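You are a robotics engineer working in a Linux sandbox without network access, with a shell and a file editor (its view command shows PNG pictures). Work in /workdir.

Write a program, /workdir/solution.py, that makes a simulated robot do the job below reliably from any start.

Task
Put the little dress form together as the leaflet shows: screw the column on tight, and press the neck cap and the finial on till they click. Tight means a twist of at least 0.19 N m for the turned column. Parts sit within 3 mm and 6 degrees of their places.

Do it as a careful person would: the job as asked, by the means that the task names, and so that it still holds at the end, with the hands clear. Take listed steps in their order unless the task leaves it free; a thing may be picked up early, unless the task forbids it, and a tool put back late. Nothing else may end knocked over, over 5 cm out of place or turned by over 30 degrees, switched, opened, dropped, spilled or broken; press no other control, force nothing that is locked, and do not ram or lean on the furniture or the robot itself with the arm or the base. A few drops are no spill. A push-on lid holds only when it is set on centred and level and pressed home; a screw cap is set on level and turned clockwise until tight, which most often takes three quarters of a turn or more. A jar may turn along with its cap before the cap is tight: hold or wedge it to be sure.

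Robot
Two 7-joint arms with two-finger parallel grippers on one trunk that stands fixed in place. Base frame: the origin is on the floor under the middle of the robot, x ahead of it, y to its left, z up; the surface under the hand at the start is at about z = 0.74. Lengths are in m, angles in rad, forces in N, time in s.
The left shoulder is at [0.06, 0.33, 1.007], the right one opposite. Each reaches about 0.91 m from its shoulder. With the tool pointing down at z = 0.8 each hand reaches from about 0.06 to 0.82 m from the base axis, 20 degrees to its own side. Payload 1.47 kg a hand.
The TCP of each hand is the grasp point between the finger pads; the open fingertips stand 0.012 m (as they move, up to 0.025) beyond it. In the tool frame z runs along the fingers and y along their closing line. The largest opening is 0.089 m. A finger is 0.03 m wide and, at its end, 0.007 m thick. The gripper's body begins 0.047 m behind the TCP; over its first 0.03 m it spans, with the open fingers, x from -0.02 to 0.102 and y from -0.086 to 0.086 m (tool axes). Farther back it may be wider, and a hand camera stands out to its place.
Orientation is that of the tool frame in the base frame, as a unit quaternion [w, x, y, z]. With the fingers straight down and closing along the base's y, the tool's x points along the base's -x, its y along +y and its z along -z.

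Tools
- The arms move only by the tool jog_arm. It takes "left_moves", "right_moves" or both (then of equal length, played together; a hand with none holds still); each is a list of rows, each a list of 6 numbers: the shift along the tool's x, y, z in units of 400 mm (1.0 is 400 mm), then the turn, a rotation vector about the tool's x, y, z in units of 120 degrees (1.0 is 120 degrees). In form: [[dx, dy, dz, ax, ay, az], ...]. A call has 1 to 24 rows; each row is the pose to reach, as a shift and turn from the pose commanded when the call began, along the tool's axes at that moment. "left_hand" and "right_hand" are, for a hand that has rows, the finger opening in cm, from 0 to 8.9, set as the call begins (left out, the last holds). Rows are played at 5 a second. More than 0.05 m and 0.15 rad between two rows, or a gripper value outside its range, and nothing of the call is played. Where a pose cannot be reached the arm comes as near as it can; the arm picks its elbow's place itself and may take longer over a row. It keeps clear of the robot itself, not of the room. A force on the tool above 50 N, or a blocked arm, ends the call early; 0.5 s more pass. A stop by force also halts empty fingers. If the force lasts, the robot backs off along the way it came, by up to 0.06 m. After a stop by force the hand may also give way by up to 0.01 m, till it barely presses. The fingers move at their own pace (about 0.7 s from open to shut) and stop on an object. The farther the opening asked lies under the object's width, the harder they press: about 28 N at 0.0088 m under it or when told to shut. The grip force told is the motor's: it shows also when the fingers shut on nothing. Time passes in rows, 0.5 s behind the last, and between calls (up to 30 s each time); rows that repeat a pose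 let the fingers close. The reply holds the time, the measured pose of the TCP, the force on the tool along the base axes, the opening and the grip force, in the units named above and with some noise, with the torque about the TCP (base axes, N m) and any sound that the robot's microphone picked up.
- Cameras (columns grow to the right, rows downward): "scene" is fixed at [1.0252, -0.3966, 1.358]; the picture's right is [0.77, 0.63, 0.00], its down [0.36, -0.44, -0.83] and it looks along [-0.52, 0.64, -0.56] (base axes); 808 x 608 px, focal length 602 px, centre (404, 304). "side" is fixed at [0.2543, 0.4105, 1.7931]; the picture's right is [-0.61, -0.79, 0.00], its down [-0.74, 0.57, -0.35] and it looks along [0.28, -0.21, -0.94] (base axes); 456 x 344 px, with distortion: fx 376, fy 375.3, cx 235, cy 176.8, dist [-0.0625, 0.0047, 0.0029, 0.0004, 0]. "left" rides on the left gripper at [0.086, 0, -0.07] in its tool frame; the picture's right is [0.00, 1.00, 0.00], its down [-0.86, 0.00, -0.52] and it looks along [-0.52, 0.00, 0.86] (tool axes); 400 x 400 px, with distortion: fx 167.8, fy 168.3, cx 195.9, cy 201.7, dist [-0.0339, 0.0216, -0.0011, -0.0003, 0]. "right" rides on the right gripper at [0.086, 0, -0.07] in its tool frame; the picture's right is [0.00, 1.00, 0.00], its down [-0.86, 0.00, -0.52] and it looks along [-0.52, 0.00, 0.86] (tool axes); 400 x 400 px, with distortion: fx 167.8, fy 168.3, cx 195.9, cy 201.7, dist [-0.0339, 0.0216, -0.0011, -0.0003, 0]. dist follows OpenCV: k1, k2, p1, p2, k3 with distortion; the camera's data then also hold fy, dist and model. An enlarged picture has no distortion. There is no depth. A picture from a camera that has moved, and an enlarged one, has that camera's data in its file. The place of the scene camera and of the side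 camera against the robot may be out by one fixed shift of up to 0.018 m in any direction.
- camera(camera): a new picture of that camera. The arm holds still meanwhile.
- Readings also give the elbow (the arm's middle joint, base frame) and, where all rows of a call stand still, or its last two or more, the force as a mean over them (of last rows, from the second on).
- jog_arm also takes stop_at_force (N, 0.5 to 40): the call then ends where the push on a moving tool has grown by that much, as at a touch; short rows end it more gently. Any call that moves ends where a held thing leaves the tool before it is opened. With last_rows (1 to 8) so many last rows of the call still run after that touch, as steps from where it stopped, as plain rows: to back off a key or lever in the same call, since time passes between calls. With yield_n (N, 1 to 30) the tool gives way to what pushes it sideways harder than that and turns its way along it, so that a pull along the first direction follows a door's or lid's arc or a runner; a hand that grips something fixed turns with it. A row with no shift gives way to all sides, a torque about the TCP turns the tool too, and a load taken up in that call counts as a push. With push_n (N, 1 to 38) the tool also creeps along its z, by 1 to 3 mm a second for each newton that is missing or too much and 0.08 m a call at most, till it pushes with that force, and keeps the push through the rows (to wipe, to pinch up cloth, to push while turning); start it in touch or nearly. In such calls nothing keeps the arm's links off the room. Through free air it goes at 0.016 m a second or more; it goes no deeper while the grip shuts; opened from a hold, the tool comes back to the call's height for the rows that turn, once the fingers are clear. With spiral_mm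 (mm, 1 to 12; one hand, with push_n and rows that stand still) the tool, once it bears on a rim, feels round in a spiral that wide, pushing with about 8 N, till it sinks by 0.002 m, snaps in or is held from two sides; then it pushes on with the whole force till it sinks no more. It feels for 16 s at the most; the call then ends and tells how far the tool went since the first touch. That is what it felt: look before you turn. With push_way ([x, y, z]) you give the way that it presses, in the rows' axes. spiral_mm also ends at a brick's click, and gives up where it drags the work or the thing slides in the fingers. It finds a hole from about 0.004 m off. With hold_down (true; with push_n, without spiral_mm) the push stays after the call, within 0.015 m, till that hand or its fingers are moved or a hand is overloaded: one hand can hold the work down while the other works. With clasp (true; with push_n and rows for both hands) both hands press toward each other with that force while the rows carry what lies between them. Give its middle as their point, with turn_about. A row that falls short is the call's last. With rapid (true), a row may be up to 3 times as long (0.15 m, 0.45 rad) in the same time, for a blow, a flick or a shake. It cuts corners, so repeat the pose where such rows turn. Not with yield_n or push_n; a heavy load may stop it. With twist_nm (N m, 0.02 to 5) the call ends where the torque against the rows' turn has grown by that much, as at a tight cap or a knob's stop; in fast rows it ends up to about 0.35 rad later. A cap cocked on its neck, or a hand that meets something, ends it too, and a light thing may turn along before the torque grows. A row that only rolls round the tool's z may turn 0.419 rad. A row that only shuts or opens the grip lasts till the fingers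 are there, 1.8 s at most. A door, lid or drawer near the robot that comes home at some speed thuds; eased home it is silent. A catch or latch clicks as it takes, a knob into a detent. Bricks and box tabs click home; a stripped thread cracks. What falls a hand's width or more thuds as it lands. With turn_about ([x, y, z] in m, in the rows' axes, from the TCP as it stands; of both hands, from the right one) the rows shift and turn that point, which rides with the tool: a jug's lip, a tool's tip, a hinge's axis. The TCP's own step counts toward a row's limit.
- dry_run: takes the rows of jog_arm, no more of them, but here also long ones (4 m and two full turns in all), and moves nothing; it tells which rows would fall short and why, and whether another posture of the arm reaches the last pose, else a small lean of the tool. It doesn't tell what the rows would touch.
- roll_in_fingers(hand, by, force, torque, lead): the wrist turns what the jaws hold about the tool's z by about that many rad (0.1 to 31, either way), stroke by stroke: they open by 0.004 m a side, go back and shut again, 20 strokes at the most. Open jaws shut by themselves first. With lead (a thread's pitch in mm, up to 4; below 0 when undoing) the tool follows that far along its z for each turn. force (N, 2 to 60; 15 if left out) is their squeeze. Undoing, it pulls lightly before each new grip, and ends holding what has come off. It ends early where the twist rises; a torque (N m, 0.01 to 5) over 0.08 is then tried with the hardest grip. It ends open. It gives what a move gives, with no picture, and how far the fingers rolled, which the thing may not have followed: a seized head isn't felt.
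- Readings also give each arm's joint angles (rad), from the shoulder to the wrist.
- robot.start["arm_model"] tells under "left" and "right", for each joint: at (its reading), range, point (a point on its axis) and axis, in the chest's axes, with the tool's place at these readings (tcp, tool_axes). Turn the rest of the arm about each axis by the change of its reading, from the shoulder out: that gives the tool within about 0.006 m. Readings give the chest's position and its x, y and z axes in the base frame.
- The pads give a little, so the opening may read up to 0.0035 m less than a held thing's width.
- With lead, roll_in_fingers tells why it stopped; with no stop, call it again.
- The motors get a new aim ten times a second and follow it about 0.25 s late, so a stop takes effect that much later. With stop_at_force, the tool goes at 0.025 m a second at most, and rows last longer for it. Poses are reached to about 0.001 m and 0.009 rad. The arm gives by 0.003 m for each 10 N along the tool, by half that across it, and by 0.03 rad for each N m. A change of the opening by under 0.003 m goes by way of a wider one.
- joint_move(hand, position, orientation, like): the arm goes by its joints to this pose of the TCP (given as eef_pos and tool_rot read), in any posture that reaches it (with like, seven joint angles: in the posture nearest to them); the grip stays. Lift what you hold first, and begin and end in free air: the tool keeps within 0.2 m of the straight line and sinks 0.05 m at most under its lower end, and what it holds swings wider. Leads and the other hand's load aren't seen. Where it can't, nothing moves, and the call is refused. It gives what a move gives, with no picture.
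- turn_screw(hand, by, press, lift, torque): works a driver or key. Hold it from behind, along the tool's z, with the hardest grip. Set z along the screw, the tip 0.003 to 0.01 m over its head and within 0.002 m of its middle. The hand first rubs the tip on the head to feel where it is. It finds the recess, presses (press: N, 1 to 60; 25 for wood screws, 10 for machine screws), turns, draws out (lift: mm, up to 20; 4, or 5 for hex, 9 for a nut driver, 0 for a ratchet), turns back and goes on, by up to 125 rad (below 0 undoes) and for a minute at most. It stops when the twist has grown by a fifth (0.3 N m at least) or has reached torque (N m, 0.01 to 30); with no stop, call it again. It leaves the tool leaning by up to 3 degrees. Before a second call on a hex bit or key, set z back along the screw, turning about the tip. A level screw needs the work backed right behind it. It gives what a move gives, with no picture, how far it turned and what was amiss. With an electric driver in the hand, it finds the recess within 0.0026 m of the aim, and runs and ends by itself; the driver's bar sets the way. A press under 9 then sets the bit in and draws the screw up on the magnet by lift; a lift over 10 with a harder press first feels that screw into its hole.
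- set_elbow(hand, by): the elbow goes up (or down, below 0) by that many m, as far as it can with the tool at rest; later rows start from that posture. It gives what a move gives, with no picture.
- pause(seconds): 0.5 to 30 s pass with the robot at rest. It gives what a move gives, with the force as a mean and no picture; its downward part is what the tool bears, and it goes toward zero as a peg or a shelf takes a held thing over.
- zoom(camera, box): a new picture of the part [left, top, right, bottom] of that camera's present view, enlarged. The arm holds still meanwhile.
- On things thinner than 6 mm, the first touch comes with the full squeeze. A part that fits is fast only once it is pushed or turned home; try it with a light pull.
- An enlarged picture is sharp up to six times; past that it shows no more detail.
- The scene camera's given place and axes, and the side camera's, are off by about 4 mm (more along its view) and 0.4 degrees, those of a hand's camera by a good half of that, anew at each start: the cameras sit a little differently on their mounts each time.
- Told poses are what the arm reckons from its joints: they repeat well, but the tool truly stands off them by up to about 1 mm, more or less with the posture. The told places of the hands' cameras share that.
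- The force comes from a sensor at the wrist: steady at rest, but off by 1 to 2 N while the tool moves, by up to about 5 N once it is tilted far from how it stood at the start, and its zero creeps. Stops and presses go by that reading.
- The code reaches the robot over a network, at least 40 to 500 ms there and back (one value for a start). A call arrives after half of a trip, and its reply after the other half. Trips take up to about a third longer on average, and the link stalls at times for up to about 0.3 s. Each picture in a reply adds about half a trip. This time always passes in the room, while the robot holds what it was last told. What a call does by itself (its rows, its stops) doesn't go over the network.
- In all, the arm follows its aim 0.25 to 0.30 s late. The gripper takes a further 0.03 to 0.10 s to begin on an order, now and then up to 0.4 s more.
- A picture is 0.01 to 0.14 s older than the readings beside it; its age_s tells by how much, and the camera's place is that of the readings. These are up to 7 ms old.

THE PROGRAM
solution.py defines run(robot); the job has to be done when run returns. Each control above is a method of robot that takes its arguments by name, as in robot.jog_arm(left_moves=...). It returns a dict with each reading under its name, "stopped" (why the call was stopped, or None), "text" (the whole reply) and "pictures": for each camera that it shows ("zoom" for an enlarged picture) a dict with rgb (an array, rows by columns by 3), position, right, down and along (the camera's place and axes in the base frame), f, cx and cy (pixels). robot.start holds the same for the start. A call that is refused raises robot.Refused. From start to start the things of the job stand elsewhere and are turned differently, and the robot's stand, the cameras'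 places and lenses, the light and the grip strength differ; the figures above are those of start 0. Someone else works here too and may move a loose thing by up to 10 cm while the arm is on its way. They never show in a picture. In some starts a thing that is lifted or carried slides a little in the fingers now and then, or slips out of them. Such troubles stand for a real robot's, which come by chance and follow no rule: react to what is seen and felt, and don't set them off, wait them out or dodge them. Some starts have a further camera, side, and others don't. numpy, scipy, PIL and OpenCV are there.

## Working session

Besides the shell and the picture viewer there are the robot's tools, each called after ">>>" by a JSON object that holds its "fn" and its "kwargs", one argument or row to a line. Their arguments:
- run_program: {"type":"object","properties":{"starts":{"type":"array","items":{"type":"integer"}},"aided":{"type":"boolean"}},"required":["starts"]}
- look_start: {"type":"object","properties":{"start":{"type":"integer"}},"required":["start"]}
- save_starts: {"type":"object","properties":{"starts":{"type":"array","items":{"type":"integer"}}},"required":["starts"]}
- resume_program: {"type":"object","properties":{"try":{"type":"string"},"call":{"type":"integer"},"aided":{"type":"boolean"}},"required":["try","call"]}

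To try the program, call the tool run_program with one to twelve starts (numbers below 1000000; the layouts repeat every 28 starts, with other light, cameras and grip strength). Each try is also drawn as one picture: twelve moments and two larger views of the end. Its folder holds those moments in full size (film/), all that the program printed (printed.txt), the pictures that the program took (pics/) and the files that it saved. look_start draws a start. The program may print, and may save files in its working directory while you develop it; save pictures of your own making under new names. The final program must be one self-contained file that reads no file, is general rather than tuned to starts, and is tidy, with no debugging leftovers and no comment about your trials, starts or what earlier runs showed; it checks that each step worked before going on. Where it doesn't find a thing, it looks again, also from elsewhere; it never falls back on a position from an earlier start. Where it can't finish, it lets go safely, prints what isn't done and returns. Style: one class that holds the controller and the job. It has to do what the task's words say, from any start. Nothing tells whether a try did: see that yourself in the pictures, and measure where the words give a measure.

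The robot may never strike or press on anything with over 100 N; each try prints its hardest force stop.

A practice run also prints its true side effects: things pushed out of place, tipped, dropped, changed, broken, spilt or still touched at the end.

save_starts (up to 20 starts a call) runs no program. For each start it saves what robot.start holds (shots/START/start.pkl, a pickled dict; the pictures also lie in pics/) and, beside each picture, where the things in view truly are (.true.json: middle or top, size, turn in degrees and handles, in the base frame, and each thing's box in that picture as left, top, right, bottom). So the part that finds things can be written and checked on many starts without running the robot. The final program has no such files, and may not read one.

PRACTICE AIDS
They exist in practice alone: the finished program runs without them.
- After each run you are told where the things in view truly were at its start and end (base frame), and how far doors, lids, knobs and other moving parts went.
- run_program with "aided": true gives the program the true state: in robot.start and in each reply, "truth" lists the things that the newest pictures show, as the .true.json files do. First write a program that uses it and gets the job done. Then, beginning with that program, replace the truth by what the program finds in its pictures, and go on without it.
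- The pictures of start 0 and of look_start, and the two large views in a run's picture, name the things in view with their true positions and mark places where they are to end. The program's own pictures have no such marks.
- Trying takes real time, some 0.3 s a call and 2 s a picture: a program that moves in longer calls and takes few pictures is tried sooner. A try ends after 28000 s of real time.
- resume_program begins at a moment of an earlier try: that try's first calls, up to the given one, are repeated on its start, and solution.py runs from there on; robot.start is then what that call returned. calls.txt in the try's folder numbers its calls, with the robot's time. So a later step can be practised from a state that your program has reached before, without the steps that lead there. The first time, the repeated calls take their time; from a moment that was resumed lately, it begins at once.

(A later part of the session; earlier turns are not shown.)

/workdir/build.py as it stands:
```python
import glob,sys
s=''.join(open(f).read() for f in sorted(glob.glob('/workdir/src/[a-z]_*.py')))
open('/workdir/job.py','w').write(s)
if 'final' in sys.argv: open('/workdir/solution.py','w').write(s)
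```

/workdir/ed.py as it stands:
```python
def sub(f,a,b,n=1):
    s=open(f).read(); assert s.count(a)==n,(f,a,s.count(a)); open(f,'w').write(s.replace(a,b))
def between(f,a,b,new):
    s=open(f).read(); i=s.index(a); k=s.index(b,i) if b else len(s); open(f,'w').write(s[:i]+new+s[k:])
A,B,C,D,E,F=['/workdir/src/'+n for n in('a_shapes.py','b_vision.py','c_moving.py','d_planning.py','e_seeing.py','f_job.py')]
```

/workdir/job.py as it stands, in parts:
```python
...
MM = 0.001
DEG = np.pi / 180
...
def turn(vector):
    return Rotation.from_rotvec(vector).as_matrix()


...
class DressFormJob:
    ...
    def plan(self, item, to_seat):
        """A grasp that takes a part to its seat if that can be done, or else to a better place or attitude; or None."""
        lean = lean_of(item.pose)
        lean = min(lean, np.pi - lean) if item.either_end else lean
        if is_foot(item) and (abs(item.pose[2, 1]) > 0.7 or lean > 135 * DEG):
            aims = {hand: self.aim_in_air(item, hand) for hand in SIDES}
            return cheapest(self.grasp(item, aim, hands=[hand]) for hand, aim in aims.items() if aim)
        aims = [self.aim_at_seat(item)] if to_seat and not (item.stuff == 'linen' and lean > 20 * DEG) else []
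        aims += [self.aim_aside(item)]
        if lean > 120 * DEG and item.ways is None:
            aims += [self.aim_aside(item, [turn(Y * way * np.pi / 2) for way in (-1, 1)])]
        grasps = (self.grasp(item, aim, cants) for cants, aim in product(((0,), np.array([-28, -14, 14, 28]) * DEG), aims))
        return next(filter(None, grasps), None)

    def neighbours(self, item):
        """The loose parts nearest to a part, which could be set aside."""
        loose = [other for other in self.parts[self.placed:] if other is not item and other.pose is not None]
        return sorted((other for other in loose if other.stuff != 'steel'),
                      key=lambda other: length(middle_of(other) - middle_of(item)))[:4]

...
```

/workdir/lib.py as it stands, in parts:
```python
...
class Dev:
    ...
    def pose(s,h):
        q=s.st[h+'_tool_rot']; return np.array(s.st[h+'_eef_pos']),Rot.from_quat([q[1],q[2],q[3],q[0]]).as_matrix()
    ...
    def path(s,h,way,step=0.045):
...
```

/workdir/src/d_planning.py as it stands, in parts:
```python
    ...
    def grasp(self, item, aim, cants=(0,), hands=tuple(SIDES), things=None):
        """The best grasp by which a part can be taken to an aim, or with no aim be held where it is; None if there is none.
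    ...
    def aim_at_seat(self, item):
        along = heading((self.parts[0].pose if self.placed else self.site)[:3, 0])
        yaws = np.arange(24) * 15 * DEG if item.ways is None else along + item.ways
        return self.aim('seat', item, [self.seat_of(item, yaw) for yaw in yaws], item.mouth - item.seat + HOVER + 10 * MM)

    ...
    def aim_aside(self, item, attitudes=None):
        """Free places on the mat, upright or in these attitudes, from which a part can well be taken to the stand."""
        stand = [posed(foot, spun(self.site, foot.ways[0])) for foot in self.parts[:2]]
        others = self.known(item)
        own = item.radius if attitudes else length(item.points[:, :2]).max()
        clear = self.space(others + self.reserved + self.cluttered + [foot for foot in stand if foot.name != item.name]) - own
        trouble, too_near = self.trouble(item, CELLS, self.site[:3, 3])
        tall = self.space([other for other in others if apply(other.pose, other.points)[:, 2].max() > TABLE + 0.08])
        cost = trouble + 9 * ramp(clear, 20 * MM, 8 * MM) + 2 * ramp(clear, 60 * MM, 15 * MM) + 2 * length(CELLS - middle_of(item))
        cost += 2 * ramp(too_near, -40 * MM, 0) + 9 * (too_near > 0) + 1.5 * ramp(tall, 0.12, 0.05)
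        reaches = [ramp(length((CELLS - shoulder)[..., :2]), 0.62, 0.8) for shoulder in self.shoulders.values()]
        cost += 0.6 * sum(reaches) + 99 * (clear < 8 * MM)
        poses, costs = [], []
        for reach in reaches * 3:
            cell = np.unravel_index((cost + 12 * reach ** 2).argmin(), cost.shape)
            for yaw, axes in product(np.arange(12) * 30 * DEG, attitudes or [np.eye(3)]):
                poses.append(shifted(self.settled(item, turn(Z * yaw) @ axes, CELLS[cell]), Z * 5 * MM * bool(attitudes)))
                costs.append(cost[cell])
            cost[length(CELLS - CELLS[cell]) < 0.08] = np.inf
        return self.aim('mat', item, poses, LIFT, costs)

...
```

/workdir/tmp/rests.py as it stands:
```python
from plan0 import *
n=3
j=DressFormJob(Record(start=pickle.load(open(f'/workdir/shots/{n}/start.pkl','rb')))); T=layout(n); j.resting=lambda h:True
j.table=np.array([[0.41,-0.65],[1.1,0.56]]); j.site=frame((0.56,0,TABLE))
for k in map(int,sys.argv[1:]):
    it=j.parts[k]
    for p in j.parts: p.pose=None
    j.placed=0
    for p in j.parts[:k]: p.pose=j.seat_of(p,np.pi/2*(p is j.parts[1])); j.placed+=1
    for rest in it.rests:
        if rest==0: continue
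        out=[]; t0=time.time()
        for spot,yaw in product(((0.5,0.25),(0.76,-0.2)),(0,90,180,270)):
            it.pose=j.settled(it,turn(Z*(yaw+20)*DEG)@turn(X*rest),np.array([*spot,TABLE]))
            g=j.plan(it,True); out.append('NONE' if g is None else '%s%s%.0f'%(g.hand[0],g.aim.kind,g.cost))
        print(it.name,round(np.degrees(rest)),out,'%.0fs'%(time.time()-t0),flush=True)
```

```bash
cd /workdir && cat src/b_vision.py
```

```text
# ---------------------------------------------------------------- pictures

# Where each material lies in log (red / green, blue / green), reckoned from the mat's own tint.
TINTS = {
    'mat': [((0, 0), (0.03, 0))],
    'white': [((0.16, 0.13), (0.25, 0.05))],
    'linen': [((0.24, -0.04), (0.33, -0.1))],
    'wood': [((0.39, -0.03), (0.7, -0.4)), ((0.34, -0.16), (0.52, -0.24))],
    'brass': [((0.06, -0.28), (0.25, -1.3)), ((0.17, -0.26), (0.35, -1.3)), ((0.27, -0.28), (0.55, -1.1))],
}

# Parts that may be taken for one another, by the ends of their names.
KINDS = (('torso',), ('foot',), ('column', 'cap'), ('rosette', 'sleeve', 'finial'), ('pole',))

# Sets of places from which the left hand looks over the table: x, y, z, yaw, tilt. The right hand's are their mirror.
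SURVEYS = ([(0.52, 0.26, 1.08, 0, 0.17), (0.36, 0.16, 1.06, 0.25, 0.65)],
           [(0.5, 0.08, 1.09, 0, 0.3), (0.55, 0.36, 1.06, -0.5, 0.5), (0.64, 0.2, 1.04, 0, 0.35)])


def tint_of(rgb):
    level = np.log(cv2.GaussianBlur(rgb, (0, 0), 0.8) + 8)
    return level[..., (0, 2)] - level[..., 1:2]


def mat_tint(rgb):
    """The commonest greenish tint of a picture."""
    tint = tint_of(rgb.astype(np.float32)).reshape(-1, 2)
    tint = tint[tint[:, 0] < min(-0.05, np.percentile(tint[:, 0], 10) + 0.08)]
    return np.median(tint, axis=0)


def stitch(tiles):
    """One picture from enlargements that were taken from the same place."""
    f = tiles[0]['f']
    corners = [(np.array([[0, 0], t['rgb'].shape[1::-1]]) - (t['cx'], t['cy'])) * f / t['f'] for t in tiles]
    low, high = np.min(corners, axis=(0, 1)) + 2, np.max(corners, axis=(0, 1)) - 2
    size = tuple((high - low).astype(int))
    rgb = np.zeros((size[1], size[0], 3), np.uint8)
    for tile, (corner, _) in zip(tiles, corners):
        cv2.warpAffine(tile['rgb'], np.c_[np.eye(2) * f / tile['f'], corner - low], size, rgb,
                       borderMode=cv2.BORDER_TRANSPARENT)
    return dict(tiles[0], rgb=rgb, cx=-low[0], cy=-low[1])


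def make_view(picture, mat):
    rgb = picture['rgb'].astype(np.float32)
    tint = tint_of(rgb) - mat
    gaps = {}
    for stuff, stretches in TINTS.items():
        gaps[stuff] = np.inf
        for start, end in np.float32(stretches):
            share = np.clip((tint - start) @ (end - start) / length(end - start) ** 2, 0, 1)
            gaps[stuff] = np.minimum(gaps[stuff], ((tint - start - share[..., None] * (end - start)) ** 2).sum(-1))
    nearest = np.min(list(gaps.values()), axis=0)
    odds = {stuff: np.exp((nearest - gap) / 0.003) for stuff, gap in gaps.items()}
    total = sum(odds.values())
    like = {stuff: odd / total for stuff, odd in odds.items()}
    smooth = cv2.GaussianBlur(rgb, (0, 0), 0.8)
    grey = smooth.mean(-1)
    light = np.percentile(grey[::4, ::4], 85)
    glare = np.clip((smooth.min(-1) - 195) / 35, 0, 1)
    like['black'] = like['white'] * np.clip(4 - 7 * grey / light, 0, 1)
    like['white'] = np.maximum(like['white'] - like['black'], glare * (1 - like['mat']))
    for stuff, least in (('linen', 0.55), ('brass', 0)):
        like[stuff] = np.maximum(like[stuff], glare * np.clip(3 * cv2.blur(like[stuff], (21, 21)), least, 0.8))
    tones = np.dstack([grey, 2 * (smooth[..., 0] - smooth[..., 1]), smooth[..., 0] + smooth[..., 1] - 2 * smooth[..., 2]])
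    return Record(rgb=picture['rgb'], eye=np.array(picture['position']), f=picture['f'],
                  axes=np.c_[picture['right'], picture['down'], picture['along']],
                  middle=np.array([picture['cx'], picture['cy']]), size=np.array(grey.shape[::-1]),
                  like=like, tones=tones / light, hand=[], boards=[])


def likeness(view, stuff):
    """Where a view shows a material. Steel has no tint of its own: it is grey and narrow on the mat, or dark on a board."""
    if stuff != 'steel':
        return view.like[stuff]
    wide, thin = (np.ones((int(size * MM * view.f / (view.eye[2] - TABLE)) | 1,) * 2) for size in (25, 4.5))
    board, grey = covered(view, view.boards), view.like['white'] + view.like['black']
    narrow = cv2.morphologyEx(grey * (1 - cv2.dilate(board, thin, iterations=2)), cv2.MORPH_TOPHAT, wide)
    dark = grey * ramp(cv2.morphologyEx(view.tones[..., 0], cv2.MORPH_BLACKHAT, wide), 0.08, 0.2)
    rods = cv2.morphologyEx(narrow + dark * cv2.erode(board, thin, iterations=4), cv2.MORPH_CLOSE, thin)
    return cv2.morphologyEx(rods, cv2.MORPH_OPEN, thin)


def project(view, points):
    local = (points - view.eye) @ view.axes
    return local[..., :2] / np.maximum(local[..., 2:], 1e-3) * view.f + view.middle


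def in_picture(view, pixels, margin=2):
    return ((pixels > margin) & (pixels < view.size - 1 - margin)).all(-1)


def share_in(view, item):
    return in_picture(view, project(view, apply(item.pose, item.points))).mean()


def on_level(view, pixels, height):
    """Where the rays of these pixels meet a level plane."""
    pixels = np.asarray(pixels, float)
    rays = np.concatenate([(pixels - view.middle) / view.f, np.ones_like(pixels[..., :1])], -1) @ view.axes.T
    return view.eye + rays * (height - view.eye[2]) / np.minimum(rays[..., 2:], -1e-3)


def sample(image, pixels):
    return cv2.remap(image, pixels.astype(np.float32), None, cv2.INTER_LINEAR, borderMode=cv2.BORDER_REPLICATE)


def silhouette(polygons, corner, size, scale=1.0):
    mask = np.zeros(tuple(size[::-1]), np.uint8)
    for polygon in polygons:
        fixed = np.clip(np.round((polygon - corner) * scale * 16), -1e6, 1e6).astype(np.int32)
        cv2.fillConvexPoly(mask, cv2.convexHull(fixed), 1, shift=4)
    return mask


def covered(view, things):
    polygons = [project(view, apply(t.pose, p.points)) for t in things for p in t.pieces]
    return silhouette(polygons, 0, view.size)


def hidden(eye, points, things):
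    """Which of the points one of the things hides from the eye."""
    blocked = np.zeros(len(points), bool)
    for item in things:
        back = inverse(item.pose)
        start, rays = apply(back, eye), (points - eye) @ item.pose[:3, :3]
        near = np.flatnonzero(length(np.cross(unit(rays), item.centre - start)) < item.radius)
        for solid in item.pieces if len(near) else ():
            rate = rays[near] @ solid.planes[:, :3].T + 1e-12
            meet = -(solid.planes[:, :3] @ start + solid.planes[:, 3]) / rate
            enter = np.where(rate < 0, meet, 0).max(1)
            blocked[near] |= enter < np.where(rate > 0, meet, 1).min(1)
    return blocked


def edges_of(item, view, others):
    """Points on the outline and rims of a thing that a view should show."""
    corners = [apply(item.pose, p.points) for p in item.pieces]
    pixels = [project(view, c) for c in corners]
    spacing = max(0.6 * MM, item.radius / 40)
    stuffs = [p.stuff for p in item.pieces]
    low = np.maximum(np.vstack(pixels).min(0) - 4, 0)
    size = (np.minimum(np.vstack(pixels).max(0) + 4, view.size) - low).astype(int)
    if size.min() < 4:
        return None
    masks = {stuff: silhouette([p for p, s in zip(pixels, stuffs) if s == stuff], low, size) for stuff in set(stuffs)}
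    found = []
    for points, flat, stuff in zip(corners, pixels, stuffs):
        loop = points[cv2.convexHull(flat.astype(np.float32), returnPoints=False)[:, 0]]
        sides = np.roll(loop, -1, 0) - loop
        spans = length(np.cross(sides, unit(loop - view.eye)))
        ends = np.cumsum(spans)
        at = np.arange(spacing / 2, ends[-1], spacing)
        side = np.searchsorted(ends, at)
        spots = loop[side] + sides[side] * (1 - (ends[side] - at) / spans[side])[:, None]
        out = unit(np.cross(sides[side], spots - view.eye))
        beside = spots + out * (1.8 * length(spots - view.eye) / view.f)[:, None]
        free = sample(masks[stuff], (project(view, beside) - low)[None])[0] == 0
        found.append((spots[free], out[free], stuff, 2 * MM))
    for edge in item.rims:
        every = max(1, round(spacing / length(edge.points[1] - edge.points[0])))
        spots = apply(item.pose, edge.points[::every])
        found.append((spots, unit(np.cross(edge.along[::every] @ item.pose[:3, :3].T, spots - view.eye)), edge.kind, edge.sunk))
    spots, out = (np.vstack([f[k] for f in found]) for k in (0, 1))
    stuff, sunk = (np.concatenate([np.full(len(f[0]), f[k]) for f in found]) for k in (2, 3))
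    keep = np.flatnonzero(in_picture(view, project(view, spots)))
    probes = spots - unit(spots - view.eye) * sunk[:, None] + out * (0.3 * MM * np.isin(stuff, stuffs))[:, None]
    own = keep[stuff[keep] != item.stuff]
    keep = np.setdiff1d(keep, own[hidden(view.eye, probes[own], [item])])
    whole = len(keep)
    screens = [other for other in (*others, *view.hand) if other.name != item.name]
    keep = keep[~hidden(view.eye, probes[keep] + out[keep] * 0.5 * MM, screens)]
    if len(keep) < 8:
        return None
    return Record(spots=spots[keep], out=out[keep], stuff=stuff[keep], spacing=spacing, share=len(keep) / whole)


def find_edges(view, edges, reach):
    """Across each expected edge: where the picture has edges, and how well they suit."""
    pixel = np.median(length(edges.spots - view.eye)) / view.f
    count = int(reach / pixel) + 5
    offsets = np.arange(-count, count + 1) * pixel
    centre = project(view, edges.spots)
    across = project(view, edges.spots + edges.out * pixel) - centre
    lines = centre[:, None] + across[:, None] * np.arange(-count, count + 1)[:, None]
    aside = unit(across[:, None, ::-1] * [1, -1]) * 1.5
    profile = sum(sample(view.tones, lines + k * aside) for k in (-1, 0, 1)) / 3
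    slope = length(np.gradient(profile, axis=1))
    bands = edges.stuff == 'band'
    red = profile[bands, :, 1] - 0.7 * profile[bands, :, 2]
    half = int(0.7 * MM / pixel) + 2
    slope[bands] = 0.5 * np.maximum(red - (np.roll(red, half, 1) + np.roll(red, -half, 1)) / 2, 0)
    before, after = np.roll(slope, 1, 1), np.roll(slope, -1, 1)
    place = offsets + pixel * np.clip((after - before) / (4 * slope - 2 * before - 2 * after + 1e-9), -0.5, 0.5)
    worth = (slope > before) & (slope >= after) & in_picture(view, lines)
    worth = worth * slope ** 2 / (slope ** 2 + 0.03 ** 2)
    worth[:, :4] = worth[:, -4:] = 0
    for stuff in set(edges.stuff):
        rows = edges.stuff == stuff
        if stuff in view.like:
            like = cv2.blur(sample(view.like[stuff], lines[rows]), (3, 1))
            inside, beyond = np.roll(like, 3, 1), np.roll(like, -3, 1)
            worth[rows] *= 0.1 + inside * (0.9 - 0.6 * beyond)
    return place, worth, pixel


def leeway(shift, twist, axes=np.eye(3)):
    """How firmly a pose is known, from its spreads along and about the given axes."""
    both = np.kron(np.eye(2), axes[:3, :3])
    spreads = np.r_[np.broadcast_to(shift, 3) * MM, np.broadcast_to(twist, 3) * DEG]
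    return both @ np.diag(spreads ** -2.0) @ both.T


def fit(item, pose, views, firmness, others=(), reach=4 * MM, slack=0.25 * MM, pivot=None):
    """Move a model from a first guess till its edges lie on those in the views."""
    pivot = item.centre if pivot is None else pivot
    moved = np.zeros(6)
    for span in (reach, max(reach / 2.5, 2 * slack), 2 * slack):
        centre, rows = apply(pose, pivot), []
        for view in views:
            edges = edges_of(posed(item, pose), view, others)
            if edges:
                place, worth, pixel = find_edges(view, edges, 1.5 * span)
                lever = np.c_[edges.out, np.cross(edges.spots - centre, edges.out)]
                rows.append((lever, place, worth, np.hypot(slack, 0.6 * pixel), edges))
        if not rows:
            return Record(pose=pose, score=0.0, merit=0.0, seen=0.0)
        step = np.zeros(6)
        for width in span * np.array([0.7, 0.6, 0.5, 0.4, 0.3]):
            matrix, pull, support = firmness.copy(), -firmness @ moved, []
            for lever, place, worth, noise, edges in rows:
                weights = worth * np.exp(-0.5 * ((place - (lever @ step)[:, None]) / max(width, 1.5 * noise)) ** 2)
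                best = np.arange(len(place)), weights.argmax(1)
                support.append(weights[best])
                weighed = lever.T * weights[best] * min(1, edges.spacing / (8 * MM)) / noise ** 2
                matrix, pull = matrix + weighed @ lever, pull + weighed @ place[best]
            step = np.linalg.solve(matrix, pull)
        pose, moved = shifted(turned(pose, step[3:], centre), step[:3]), moved + step
        support, outline = np.concatenate(support), np.concatenate([row[4].stuff == item.stuff for row in rows])
        result = Record(pose=pose, score=support.mean(), merit=support.sum() / (0.4 + 0.6 * outline).sum(),
                        seen=max(row[4].share for row in rows))
    return result


def match(item, poses, view, others, radius):
    """Slide each pose, on its level, to where its silhouette best covers the thing's material."""
    centre = apply(poses[0], item.centre)
    pixel = length(centre - view.eye) / view.f
    scale = min(1.0, pixel / max(0.7 * MM, item.radius / 40))
    half = (1.25 * (radius + item.radius) + 6 * MM) / pixel
    corner, size = project(view, centre) - half, np.full(2, int(2 * half * scale))
    window = np.c_[np.eye(2), -corner] * scale
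    clear = cv2.warpAffine(1 - covered(view, [*others, *view.hand]), window, tuple(size)).astype(np.float32)
    like = cv2.warpAffine(likeness(view, item.stuff), window, tuple(size)) * clear
    reach, found = max(1, int(radius / pixel * scale)), []
    for pose in poses:
        mask = silhouette([project(view, apply(pose, p.points)) for p in item.pieces], corner, size, scale)
        mask = mask[reach:-reach, reach:-reach].astype(np.float32)
        border = cv2.dilate(mask, np.ones((9, 9))) - mask
        x, y = cv2.minMaxLoc(cv2.matchTemplate(like - 0.4 * clear, mask - 0.2 * border, cv2.TM_CCORR))[3]
        under = np.s_[y:y + len(mask), x:x + len(mask)]
        whole = (mask * (0.2 + 0.8 * clear[under]) + border * like[under]).sum() + 1
        middle = apply(pose, item.centre)
        there = on_level(view, project(view, middle) + (np.array([x, y]) - reach) / scale, middle[2])
        found.append(Record(pose=shifted(pose, there - middle), overlap=(mask * like[under]).sum() / whole))
    return sorted(found, key=lambda f: -f.overlap)


def blobs(view, stuff, others, table):
    """Patches of one material on the table that the known things do not explain: middle and area of each."""
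    known = cv2.dilate(covered(view, [*others, *view.hand]), np.ones((7, 7)))
    spots = on_level(view, np.dstack(np.meshgrid(*map(np.arange, view.size))), TABLE)[..., :2]
    within = ((spots > table[0]) & (spots < table[1])).all(-1)
    mask = np.uint8((cv2.blur(likeness(view, stuff), (3, 3)) > 0.45) & (known == 0) & within)
    _, _, facts, middles = cv2.connectedComponentsWithStats(cv2.morphologyEx(mask, cv2.MORPH_CLOSE, np.ones((5, 5))))
    return [(middle, fact[cv2.CC_STAT_AREA]) for middle, fact in zip(middles[1:], facts[1:])]


# The table's top as a grid of cells, for a map of where the mat shows.
CELL = 4 * MM
CELLS = np.dstack([*np.mgrid[0.2:1.2:CELL, -0.9:0.9:CELL], np.full((250, 450), TABLE)])


def mat_map(views):
    shown = np.zeros(CELLS.shape[:2], np.float32)
    for view in views:
        pixels = project(view, CELLS)
        usable = in_picture(view, pixels) & (pixels[..., 1] < view.middle[1] + 0.3 * view.f)
        shown = np.maximum(shown, sample(view.like['mat'], pixels) * usable)
    return shown


def extent_of(views):
    """The lowest and highest x and y at which the mat shows."""
    shown = cv2.morphologyEx(np.uint8(mat_map(views) > 0.6), cv2.MORPH_OPEN, np.ones((9, 9)))
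    return np.percentile(CELLS[shown > 0][:, :2], (0.2, 99.8), axis=0)


def find_patch(mat, low, high, yaws, open_behind=False):
    """The pose at which a rectangle best covers a gap in the mat's map, with mat round it."""
    count = int((length(np.maximum(abs(low), abs(high))) + 0.02) / CELL)
    grid = np.dstack(np.mgrid[-count:count + 1, -count:count + 1]) * CELL
    best = Record(score=-1)
    for yaw in yaws:
        local = grid @ turn(Z * yaw)[:2, :2]
        out = np.maximum(low - local, local - high).max(-1)
        inner, border = out < 0, (out > 0) & (out < 0.016) & ~(open_behind & (local[..., 1] > high[1]))
        _, score, _, at = cv2.minMaxLoc(cv2.matchTemplate(mat, np.float32(border / border.sum() - inner / inner.sum()),
                                                          cv2.TM_CCORR))
        if score > best.score:
            best = Record(score=score, pose=frame(CELLS[at[1] + count, at[0] + count], turn(Z * yaw)))
    return best


def apart(item, first, second):
    """The angle between two attitudes of a part, leaving aside turns that do not show."""
    if item.ways is None:
        along = first[:3, 2] @ second[:3, 2]
        return np.arccos(np.clip(abs(along) if item.either_end else along, -1, 1))
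    twins = (np.eye(3), np.diag([-1, -1, 1]))[:1 if item.stuff == 'linen' else 2]
    return min(length(turn_of(first[:3, :3] @ twin @ second[:3, :3].T)) for twin in twins)


def lean_of(pose):
    return np.arccos(np.clip(pose[2, 2], -1, 1))


def middle_of(item):
    return apply(item.pose, item.centre)


def cell_of(points):
    return tuple(np.moveaxis(np.clip(np.round((points - CELLS[0, 0])[..., :2] / CELL), 0, np.subtract(CELLS.shape[:2], 1)), -1, 0)
                 .astype(int))


# ---------------------------------------------------------------- arms

SIDES = {'left': 1, 'right': -1}
REACH = 0.632        # from shoulder to wrist
ELBOW = 0.11         # how far the arm stands out round its elbow
LIFT = 25 * MM       # how far a part is lifted before it is carried
HOVER = 12 * MM      # how far over its mouth a part is lined up
STANDOFF = 40 * MM   # how far back the hand waits before it goes round a part
SLACK = 14 * MM      # how much wider than a part the fingers open
AMPLE = 30 * MM      # room beyond which more is of no use
TIGHT = 0.23         # the twist aimed at for the column, in N m


def aimed(place, yaw, lean=(0, 0)):
    """A tool pose: fingers down and camera toward yaw, then leant about a level axis."""
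    return frame(place, turn((*lean[:2], 0)) @ turn(Z * yaw) @ np.diag([1, -1, -1]))


def yaw_of(tools):
    x, z = tools[..., :3, 0], tools[..., :3, 2]
    return heading(x + z * x[..., 2:] / np.maximum(1 - z[..., 2:], 1e-6))


def backed(tool, by):
    return shifted(tool, -by * tool[:3, 2])


def wrist_of(tools, shoulder):
    place, z = tools[..., :3, 3], tools[..., :3, 2]
    out = (place - shoulder) * (1, 1, 0)
    return place - 0.247 * z - 0.076 * unit(out - z * (out * z).sum(-1, keepdims=True))


def elbow_of(wrist, shoulder):
    """Where the elbow is when it stands as high as it can."""
    span, line = length(wrist - shoulder)[..., None], unit(wrist - shoulder)
    along = np.clip((span ** 2 + 0.298 ** 2 - 0.351 ** 2) / (2 * span), -0.298, 0.298)
    return shoulder + along * line + np.sqrt(0.298 ** 2 - along ** 2) * unit(Z - line * line[..., 2:])


def reckon(arm, angles):
    """Where an arm's model puts the tool at these joint angles."""
    pose = frame()
    for angle, at, point, axis in zip(angles, arm['at'], arm['point'], arm['axis']):
        pose = pose @ turned(frame(), np.multiply(axis, angle - at), np.array(point))
    return pose @ frame(arm['tcp'], np.transpose(arm['tool_axes']))


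def rolled_over(angles):
    return abs(angles[4]) > np.pi / 2


def bent_back(angles):
    """Whether the forearm has rolled over with the wrist bent the wrong way, where it soon meets its limit."""
    return rolled_over(angles) and angles[5] < 0


def plain_posture(arm, tool, near):
    """The joint angles for a tool pose at which the upper arm is not rolled, and so the elbow is up."""
    def miss(angles):
        change = inverse(tool) @ reckon(arm, angles)
        return np.r_[change[:3, 3], 0.3 * turn_of(change), angles[2]]

    facing = heading(tool[:3, 3] - arm['point'][0]) * arm['axis'][0][2]
    half = np.copysign(np.pi, near[4])
    wrist = near[4:] * (1, -1, 1) + (-half, 0, half) if bent_back(near) else near[4:]
    return least_squares(miss, np.r_[facing, 0, 0, near[3], wrist]).x


def off_line(points, start, end):
    share = np.clip((points - start) @ (end - start) / length(end - start) ** 2, 0, 1)
    return length(points - start - share[..., None] * (end - start))


def strain(tools, shoulder, leave=0):
    """How awkward tool poses are for the arm; without end beyond its limits, which a leave of 1 draws wider."""
    tilt = np.arccos(np.clip(-tools[..., 2, 2], -1, 1))
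    roll = abs(wrap(yaw_of(tools) - heading(tools[..., :3, 3] - shoulder)))
    stretch = length(wrist_of(tools, shoulder) - shoulder)
    camera_low = np.maximum(-tools[..., 2, 0], 0)
    cost = 0.6 * tilt + 1.2 * tilt ** 2 + 2 * camera_low ** 2 + 0.06 * roll ** 2 + ramp(stretch, REACH - 0.03, REACH) * 0.4
    within = (stretch < REACH + 6 * MM * leave) & (stretch > 0.2) & (tilt < (61 + 7 * leave) * DEG)
    return np.where(within & (roll < 2.7 - 0.5 * tilt + 0.15 * leave), cost, np.inf)


def between(start, goal, step):
    """Tool poses from one stance to another; a stance is place, lean and yaw."""
    change = goal - start
    count = int(max(length(change[:3]) / step, (length(change[3:5]) + abs(change[5])) / 0.135)) + 1
    return [aimed(stance[:3], stance[5], stance[3:5]) for stance in np.linspace(start, goal, count + 1)[1:]]


def crowding(room, leave=0):
    """What it costs to work with so little room."""
    return np.where(room < (3 - 4 * leave) * MM, np.inf, np.maximum(1.5 - room / (10 * MM), 0) ** 2)


def distance_to(model, poses, points):
    """How near a model comes to the points in any of these poses."""
    least = AMPLE
    for back in inverse(np.array(poses)):
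        local = apply(back, points)
        local = local[((local > model.low - least) & (local < model.high + least)).all(1)]
        least = outside(model, local).min(initial=least)
        if least <= 0:
            break
    return least


def cloud_of(things):
    return np.vstack([np.empty((0, 3)), *(apply(item.pose, item.cloud) for item in things)])


# The frame in which a foot that lies on its side is gripped, and its grips there.
SIDEWAYS = frame(13 * MM * Z, turn(X * np.pi / 2))
SIDE_GRIPS = [grip(-8, 8, out) for out in (-32, 32)]


def holds_on(item, pitch, sideways):
    """Tool poses in a grip's frame, closing along its y at this pitch, and what each costs for its small grip."""
    if (pitch, sideways) not in item.holds:
        grips, cloud = (SIDE_GRIPS, apply(inverse(SIDEWAYS), item.cloud)) if sideways else (item.grips, item.cloud)
        axes, tip, tools, costs = turn(Y * pitch) @ np.diag([-1, 1, -1]), finger_reach(item.width), [], []
        for line, aside, depth in product(grips, (0, -5, 5, -10, 10), (-4, -1, 1, 2.5, 4, 6, 8, 11, 15, 20)):
            middle = line.mean(0)
            tool = frame(middle - axes @ (aside * MM, 0, tip - depth * MM), axes)
            x, _, z = ((line - tool[:3, 3]) @ axes).T
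            inside = np.minimum(14.8 * MM - abs(x), tip - 1.1 * MM - z)
            pad = ramp(inside, 0, 1.5 * MM).mean() * length(line[-1] - line[0])
            if pad > 3 * MM and distance_to(make_hand(item.width + 5 * MM), [tool], cloud) > 1.2 * MM:
                lever = abs(middle[0]) / 0.1 + 0.3 * (middle[0] * axes[0, 0] > 0)
                tools.append(tool)
                costs.append(8 * MM / pad + abs(aside) / 25 + abs(depth) / 80 + lever)
        item.holds[pitch, sideways] = np.reshape(tools, (-1, 4, 4)), np.array(costs)
    return item.holds[pitch, sideways]


def is_foot(item):
    return item.name.endswith('foot')


def grasps_on(item, cants):
    """All grasps from above: tool pose, hold, cost, and a number for the tool's attitude.

    Cant is a tilt across the pads that the part gives way to.
    """
    poses = [item.pose, item.pose @ turned(frame(), X * np.pi, item.centre)][:1 + item.either_end]
    spins = (0, np.pi) if is_foot(item) else heading(item.pose[2]) + np.arange(24) * 15 * DEG
    found = [(np.empty((0, 4, 4)), np.empty((0, 4, 4)), [], [])]
    for pose, spin, sideways in product(poses, spins, range(1 + is_foot(item))):
        base = spun(pose @ SIDEWAYS if sideways else pose, spin)
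        own = frame() if item.ways is None else inverse(pose) @ base
        for pitch, cant in product(np.arange(-180, 180, 7.5) * DEG, cants):
            if base[2, :3] @ (np.sin(pitch) * np.cos(cant), -np.sin(cant), np.cos(pitch) * np.cos(cant)) > 0.48:
                holds, costs = holds_on(item, pitch, sideways)
                axis = base[:3, :3] @ (np.cos(pitch), 0, -np.sin(pitch))
                tools = turned(base, axis * cant, apply(pose, item.grips[0].mean(0) * Z)) @ holds
                costs = costs + 3 * abs(cant) + 2 * tools[:, 2, 1] ** 2
                found.append((tools, inverse(own @ holds), costs, np.full(len(costs), len(found))))
    return map(np.concatenate, zip(*found))


def cheapest(grasps):
    return min(filter(None, grasps), key=lambda grasp: grasp.cost, default=None)
```

```bash
cd /workdir && cp -r src tmp/src_v6 && cat > tmp/e44.py <<'EOF'
import sys; sys.path.insert(0,'/workdir')
from ed import *
between(F,"        aims = [self.aim_at_seat(item)] if to_seat","    def neighbours",'''        aims = [self.aim_at_seat(item)] if to_seat and not (item.stuff == 'linen' and lean > 20 * DEG) else []
        aims += [self.aim_aside(item)]
        if lean > 120 * DEG and item.ways is None:
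            aims += [self.aim_aside(item, tipped(item, 90 * DEG))]
        options = list(product(((0,), CANTS), aims))
        if 60 * DEG < lean < 120 * DEG:
            options.append(((0,), self.aim_aside(item, tipped(item, 40 * DEG if item.high[2] < 10 * MM else lean))))
        return next(filter(None, (self.grasp(item, aim, cants) for cants, aim in options)), None)

''')
sub(B,'''def cheapest(grasps):''','''def tipped(item, lean):
    """The attitudes in which a held round part leans so far between the pads; any other stays as it lies."""
    return [turn(Y * way * lean) for way in (-1, 1)] if item.ways is None else [item.pose[:3, :3]]


def cheapest(grasps):''')
sub(B,'''TIGHT = 0.23         # the twist aimed at for the column, in N m
''','''TIGHT = 0.23         # the twist aimed at for the column, in N m
CANTS = np.array([-28, -14, 14, 28]) * DEG
''')
EOF
python tmp/e44.py && python build.py && export OMP_NUM_THREADS=1 OPENBLAS_NUM_THREADS=1 && (python tmp/rests.py 2 8 > tmp/r1.txt 2>&1 & python tmp/rests.py 7 3 6 0 5 > tmp/r2.txt 2>&1; wait; cat tmp/r1.txt tmp/r2.txt)
```

```text
brass rosette 25 ['lseat3', 'lseat3', 'lseat3', 'lseat3', 'rseat4', 'rseat4', 'rseat4', 'rseat3'] 45s
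brass rosette 90 ['lmat3', 'lmat3', 'lmat3', 'lmat3', 'rmat4', 'rmat3', 'rmat4', 'rmat3'] 105s
brass finial 90 ['lmat6', 'lseat7', 'lseat6', 'lseat5', 'rseat7', 'rmat2', 'rmat7', 'rseat6'] 7s
brass finial 105 ['lmat1', 'lmat8', 'lseat8', 'lseat7', 'rmat3', 'rmat2', 'rmat3', 'rseat8'] 14s
neck cap 46 ['lseat2', 'lseat2', 'lseat2', 'lseat3', 'rseat3', 'rseat3', 'rseat3', 'rseat3'] 3s
neck cap 90 ['lseat4', 'lseat4', 'lseat5', 'lseat5', 'rseat6', 'rmat2', 'rseat5', 'rseat5'] 5s
neck cap 180 ['lmat7', 'lmat7', 'lmat7', 'lmat7', 'rmat7', 'rmat7', 'rmat7', 'rmat7'] 9s
turned column 90 ['lseat4', 'lseat4', 'lseat4', 'lseat4', 'rseat6', 'rmat2', 'rseat5', 'rseat4'] 7s
turned column 180 ['lmat4', 'lmat4', 'lmat4', 'lmat4', 'rmat4', 'rmat4', 'rmat4', 'rmat4'] 11s
linen torso 89 ['lmat5', 'lmat5', 'lmat5', 'lmat5', 'rmat6', 'rmat4', 'lmat5', 'rmat5'] 9s
linen torso -91 ['lmat5', 'lmat5', 'lmat5', 'lmat5', 'lmat6', 'rmat6', 'rmat7', 'rmat4'] 6s
studded foot 90 ['lair3', 'lair3', 'lair3', 'lair3', 'rair4', 'rair4', 'rair3', 'NONE'] 3s
brass sleeve 90 ['lseat5', 'lseat5', 'lseat5', 'lseat5', 'rseat7', 'rseat5', 'rseat7', 'rseat5'] 9s
```

```bash
cd /workdir && cat > tmp/e45.py <<'EOF'
import sys; sys.path.insert(0,'/workdir')
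from ed import *
sub(D,'''                costs.append(cost[cell])
''','''                costs.append(cost[cell] + poses[-1][0, 2])
''')
sub(D,'''        """Free places on the mat, upright or in these attitudes, from which a part can well be taken to the stand."""
''','''        """Free places on the mat, upright or in these attitudes, from which a part can well be taken to the stand.

        A part that lies is best picked up with its top toward the robot.
        """
''')
EOF
python tmp/e45.py && python build.py && cat solution.py
```

```text
import sys; sys.path.insert(0,'/workdir')
from drop import run
```

>>> {"fn": "run_program", "kwargs": {
  "starts": [9,5,38,0],
  "aided": true
}}

```text
start 9: the program ran to its end; ended at 704 s after 454 calls; force stops 0; side effects: none; picture: runs/026_start9/film.png
truly, at the start (base frame, m): studded foot middle [0.569, -0.149, 0.761], turned 10.0 degrees; cross foot middle [0.429, 0.135, 0.756], turned 58.0 degrees; brass rosette middle [0.5, 0.013, 0.744], turned -104.0 degrees; steel pole middle [0.622, 0.231, 0.794], turned -90.0 degrees; brass sleeve middle [0.633, 0.017, 0.751], turned -50.0 degrees; linen torso middle [0.698, -0.047, 0.815], turned 4.0 degrees; turned column middle [0.675, 0.314, 0.766], turned 155.0 degrees; neck cap middle [0.61, -0.088, 0.75], turned -82.0 degrees; brass finial middle [0.516, -0.257, 0.763], turned 180.0 degrees; stand parts board middle [0.56, 0.165, 0.755], turned -90.0 degrees; torso board middle [0.531, -0.318, 0.75], turned -121.0 degrees; leaflet middle [0.868, 0.242, 0.873], turned -87.0 degrees
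truly, at the end (base frame, m): studded foot middle [0.489, -0.108, 0.761], turned 30.0 degrees; cross foot middle [0.488, -0.108, 0.751], turned -60.0 degrees; brass rosette middle [0.489, -0.108, 0.767], turned -141.0 degrees; steel pole middle [0.622, 0.231, 0.794], turned -90.0 degrees; brass sleeve middle [0.633, 0.017, 0.751], turned -50.0 degrees; linen torso middle [0.698, -0.047, 0.815], turned 4.0 degrees; turned column middle [0.2, 0.078, 0.059], turned -142.0 degrees; neck cap middle [0.61, -0.088, 0.75], turned -82.0 degrees; brass finial middle [0.516, -0.257, 0.763], turned 180.0 degrees
placed 3 setbacks ['the turned column slipped out of the fingers', 'the turned column is nowhere to be seen', 'the turned column is nowhere to be seen', 'what was taken for the turned column is the neck cap', 'what was taken for the turned column is the neck cap', 'what was taken for the turned column is the neck cap', 'what was taken for the turned column is the neck cap', 'what was taken for the turned column is the neck cap', 'what was taken for the turned column is the neck cap']

start 5: the program ran to its end; ended at 823 s after 514 calls; force stops 0; side effects: none; picture: runs/026_start5/film.png
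truly, at the start (base frame, m): studded foot middle [0.801, 0.021, 0.761], turned -176.0 degrees; cross foot middle [0.568, 0.271, 0.759], turned -41.0 degrees; brass rosette middle [0.501, 0.063, 0.744], turned 75.0 degrees; steel pole middle [0.684, 0.35, 0.794], turned -90.0 degrees; brass sleeve middle [0.685, 0.437, 0.751], turned 72.0 degrees; linen torso middle [0.625, 0.067, 0.815], turned 44.0 degrees; turned column middle [0.466, 0.313, 0.766], turned 106.0 degrees; neck cap middle [0.749, -0.184, 0.75], turned -88.0 degrees; brass finial middle [0.529, -0.102, 0.755], turned 172.0 degrees; torso board middle [0.592, -0.188, 0.75], turned -84.0 degrees; stand parts board middle [0.622, 0.284, 0.755], turned -90.0 degrees
truly, at the end (base frame, m): studded foot middle [0.575, 0.019, 0.761], turned -168.0 degrees; cross foot middle [0.575, 0.019, 0.751], turned -75.0 degrees; brass rosette middle [0.576, 0.02, 0.767], turned 51.0 degrees; steel pole middle [0.575, 0.02, 0.846], turned -131.0 degrees; brass sleeve middle [0.576, 0.02, 0.835], turned 29.0 degrees; linen torso middle [0.575, 0.02, 0.921], turned 13.0 degrees; turned column middle [0.575, 0.019, 0.798], turned 60.0 degrees; neck cap middle [0.575, 0.02, 0.996], turned -40.0 degrees; brass finial middle [0.575, 0.02, 1.014], turned -179.0 degrees
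placed 9 setbacks ['the brass rosette slipped out of the fingers', 'the turned column slipped out of the fingers', 'the neck cap slipped out of the fingers']

start 38: the program ran to its end; ended at 1066 s after 589 calls; force stops 0; side effects: none; picture: runs/026_start38/film.png
truly, at the start (base frame, m): studded foot middle [0.519, -0.05, 0.761], turned -9.0 degrees; cross foot middle [0.723, -0.191, 0.751], turned -179.0 degrees; brass rosette middle [0.466, -0.151, 0.744], turned 88.0 degrees; steel pole middle [0.595, 0.223, 0.794], turned -62.0 degrees; brass sleeve middle [0.754, 0.116, 0.751], turned -4.0 degrees; linen torso middle [0.657, -0.277, 0.823], turned -142.0 degrees; turned column middle [0.452, 0.064, 0.753], turned -61.0 degrees; neck cap middle [0.482, -0.224, 0.75], turned 151.0 degrees; brass finial middle [0.519, -0.291, 0.755], turned 60.0 degrees; stand parts board middle [0.571, 0.136, 0.755], turned -62.0 degrees; torso board middle [0.621, -0.338, 0.75], turned -89.0 degrees
truly, at the end (base frame, m): studded foot middle [0.577, -0.07, 0.761], turned -122.0 degrees; cross foot middle [0.577, -0.07, 0.751], turned 151.0 degrees; brass rosette middle [0.577, -0.07, 0.767], turned 120.0 degrees; steel pole middle [0.578, -0.071, 0.846], turned 41.0 degrees; brass sleeve middle [0.577, -0.071, 0.835], turned -31.0 degrees; linen torso middle [0.578, -0.071, 0.921], turned -121.0 degrees; turned column middle [0.577, -0.07, 0.798], turned 61.0 degrees; neck cap middle [0.578, -0.071, 0.996], turned 167.0 degrees; brass finial middle [0.578, -0.071, 1.014], turned 86.0 degrees
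placed 9 setbacks ['the brass rosette slipped out of the fingers', 'the steel pole slipped out of the fingers', 'the steel pole slipped out of the fingers', 'the right hand did not get there: out of reach']

start 0: the program ran to its end; ended at 1315 s after 846 calls; force stops 0; side effects: none; picture: runs/026_start0/film.png
truly, at the start (base frame, m): studded foot middle [0.681, 0.013, 0.761], turned 43.0 degrees; cross foot middle [0.438, 0.033, 0.751], turned -139.0 degrees; brass rosette middle [0.65, 0.372, 0.751], turned -21.0 degrees; steel pole middle [0.609, 0.341, 0.794], turned -92.0 degrees; brass sleeve middle [0.473, 0.124, 0.751], turned 74.0 degrees; linen torso middle [0.596, -0.116, 0.823], turned 106.0 degrees; turned column middle [0.487, 0.436, 0.766], turned 79.0 degrees; neck cap middle [0.717, -0.109, 0.75], turned -139.0 degrees; brass finial middle [0.526, 0.024, 0.755], turned 125.0 degrees; torso board middle [0.538, -0.186, 0.75], turned -106.0 degrees; stand parts board middle [0.544, 0.277, 0.755], turned -92.0 degrees
truly, at the end (base frame, m): studded foot middle [0.64, 0.123, 0.761], turned 57.0 degrees; cross foot middle [0.64, 0.123, 0.751], turned 149.0 degrees; brass rosette middle [0.639, 0.123, 0.767], turned -54.0 degrees; steel pole middle [0.553, 0.144, 0.786], turned -109.0 degrees; brass sleeve middle [0.473, 0.124, 0.751], turned 74.0 degrees; linen torso middle [0.596, -0.116, 0.823], turned 106.0 degrees; turned column middle [0.64, 0.123, 0.798], turned 35.0 degrees; neck cap middle [0.717, -0.109, 0.75], turned -139.0 degrees; brass finial middle [0.526, 0.024, 0.755], turned 125.0 degrees
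placed 4 setbacks ['the steel pole slipped out of the fingers', 'the steel pole is nowhere to be seen', 'the steel pole is nowhere to be seen', 'the steel pole is nowhere to be seen', 'the steel pole is nowhere to be seen', 'the steel pole is nowhere to be seen', 'the steel pole is nowhere to be seen', 'the steel pole is nowhere to be seen']
```

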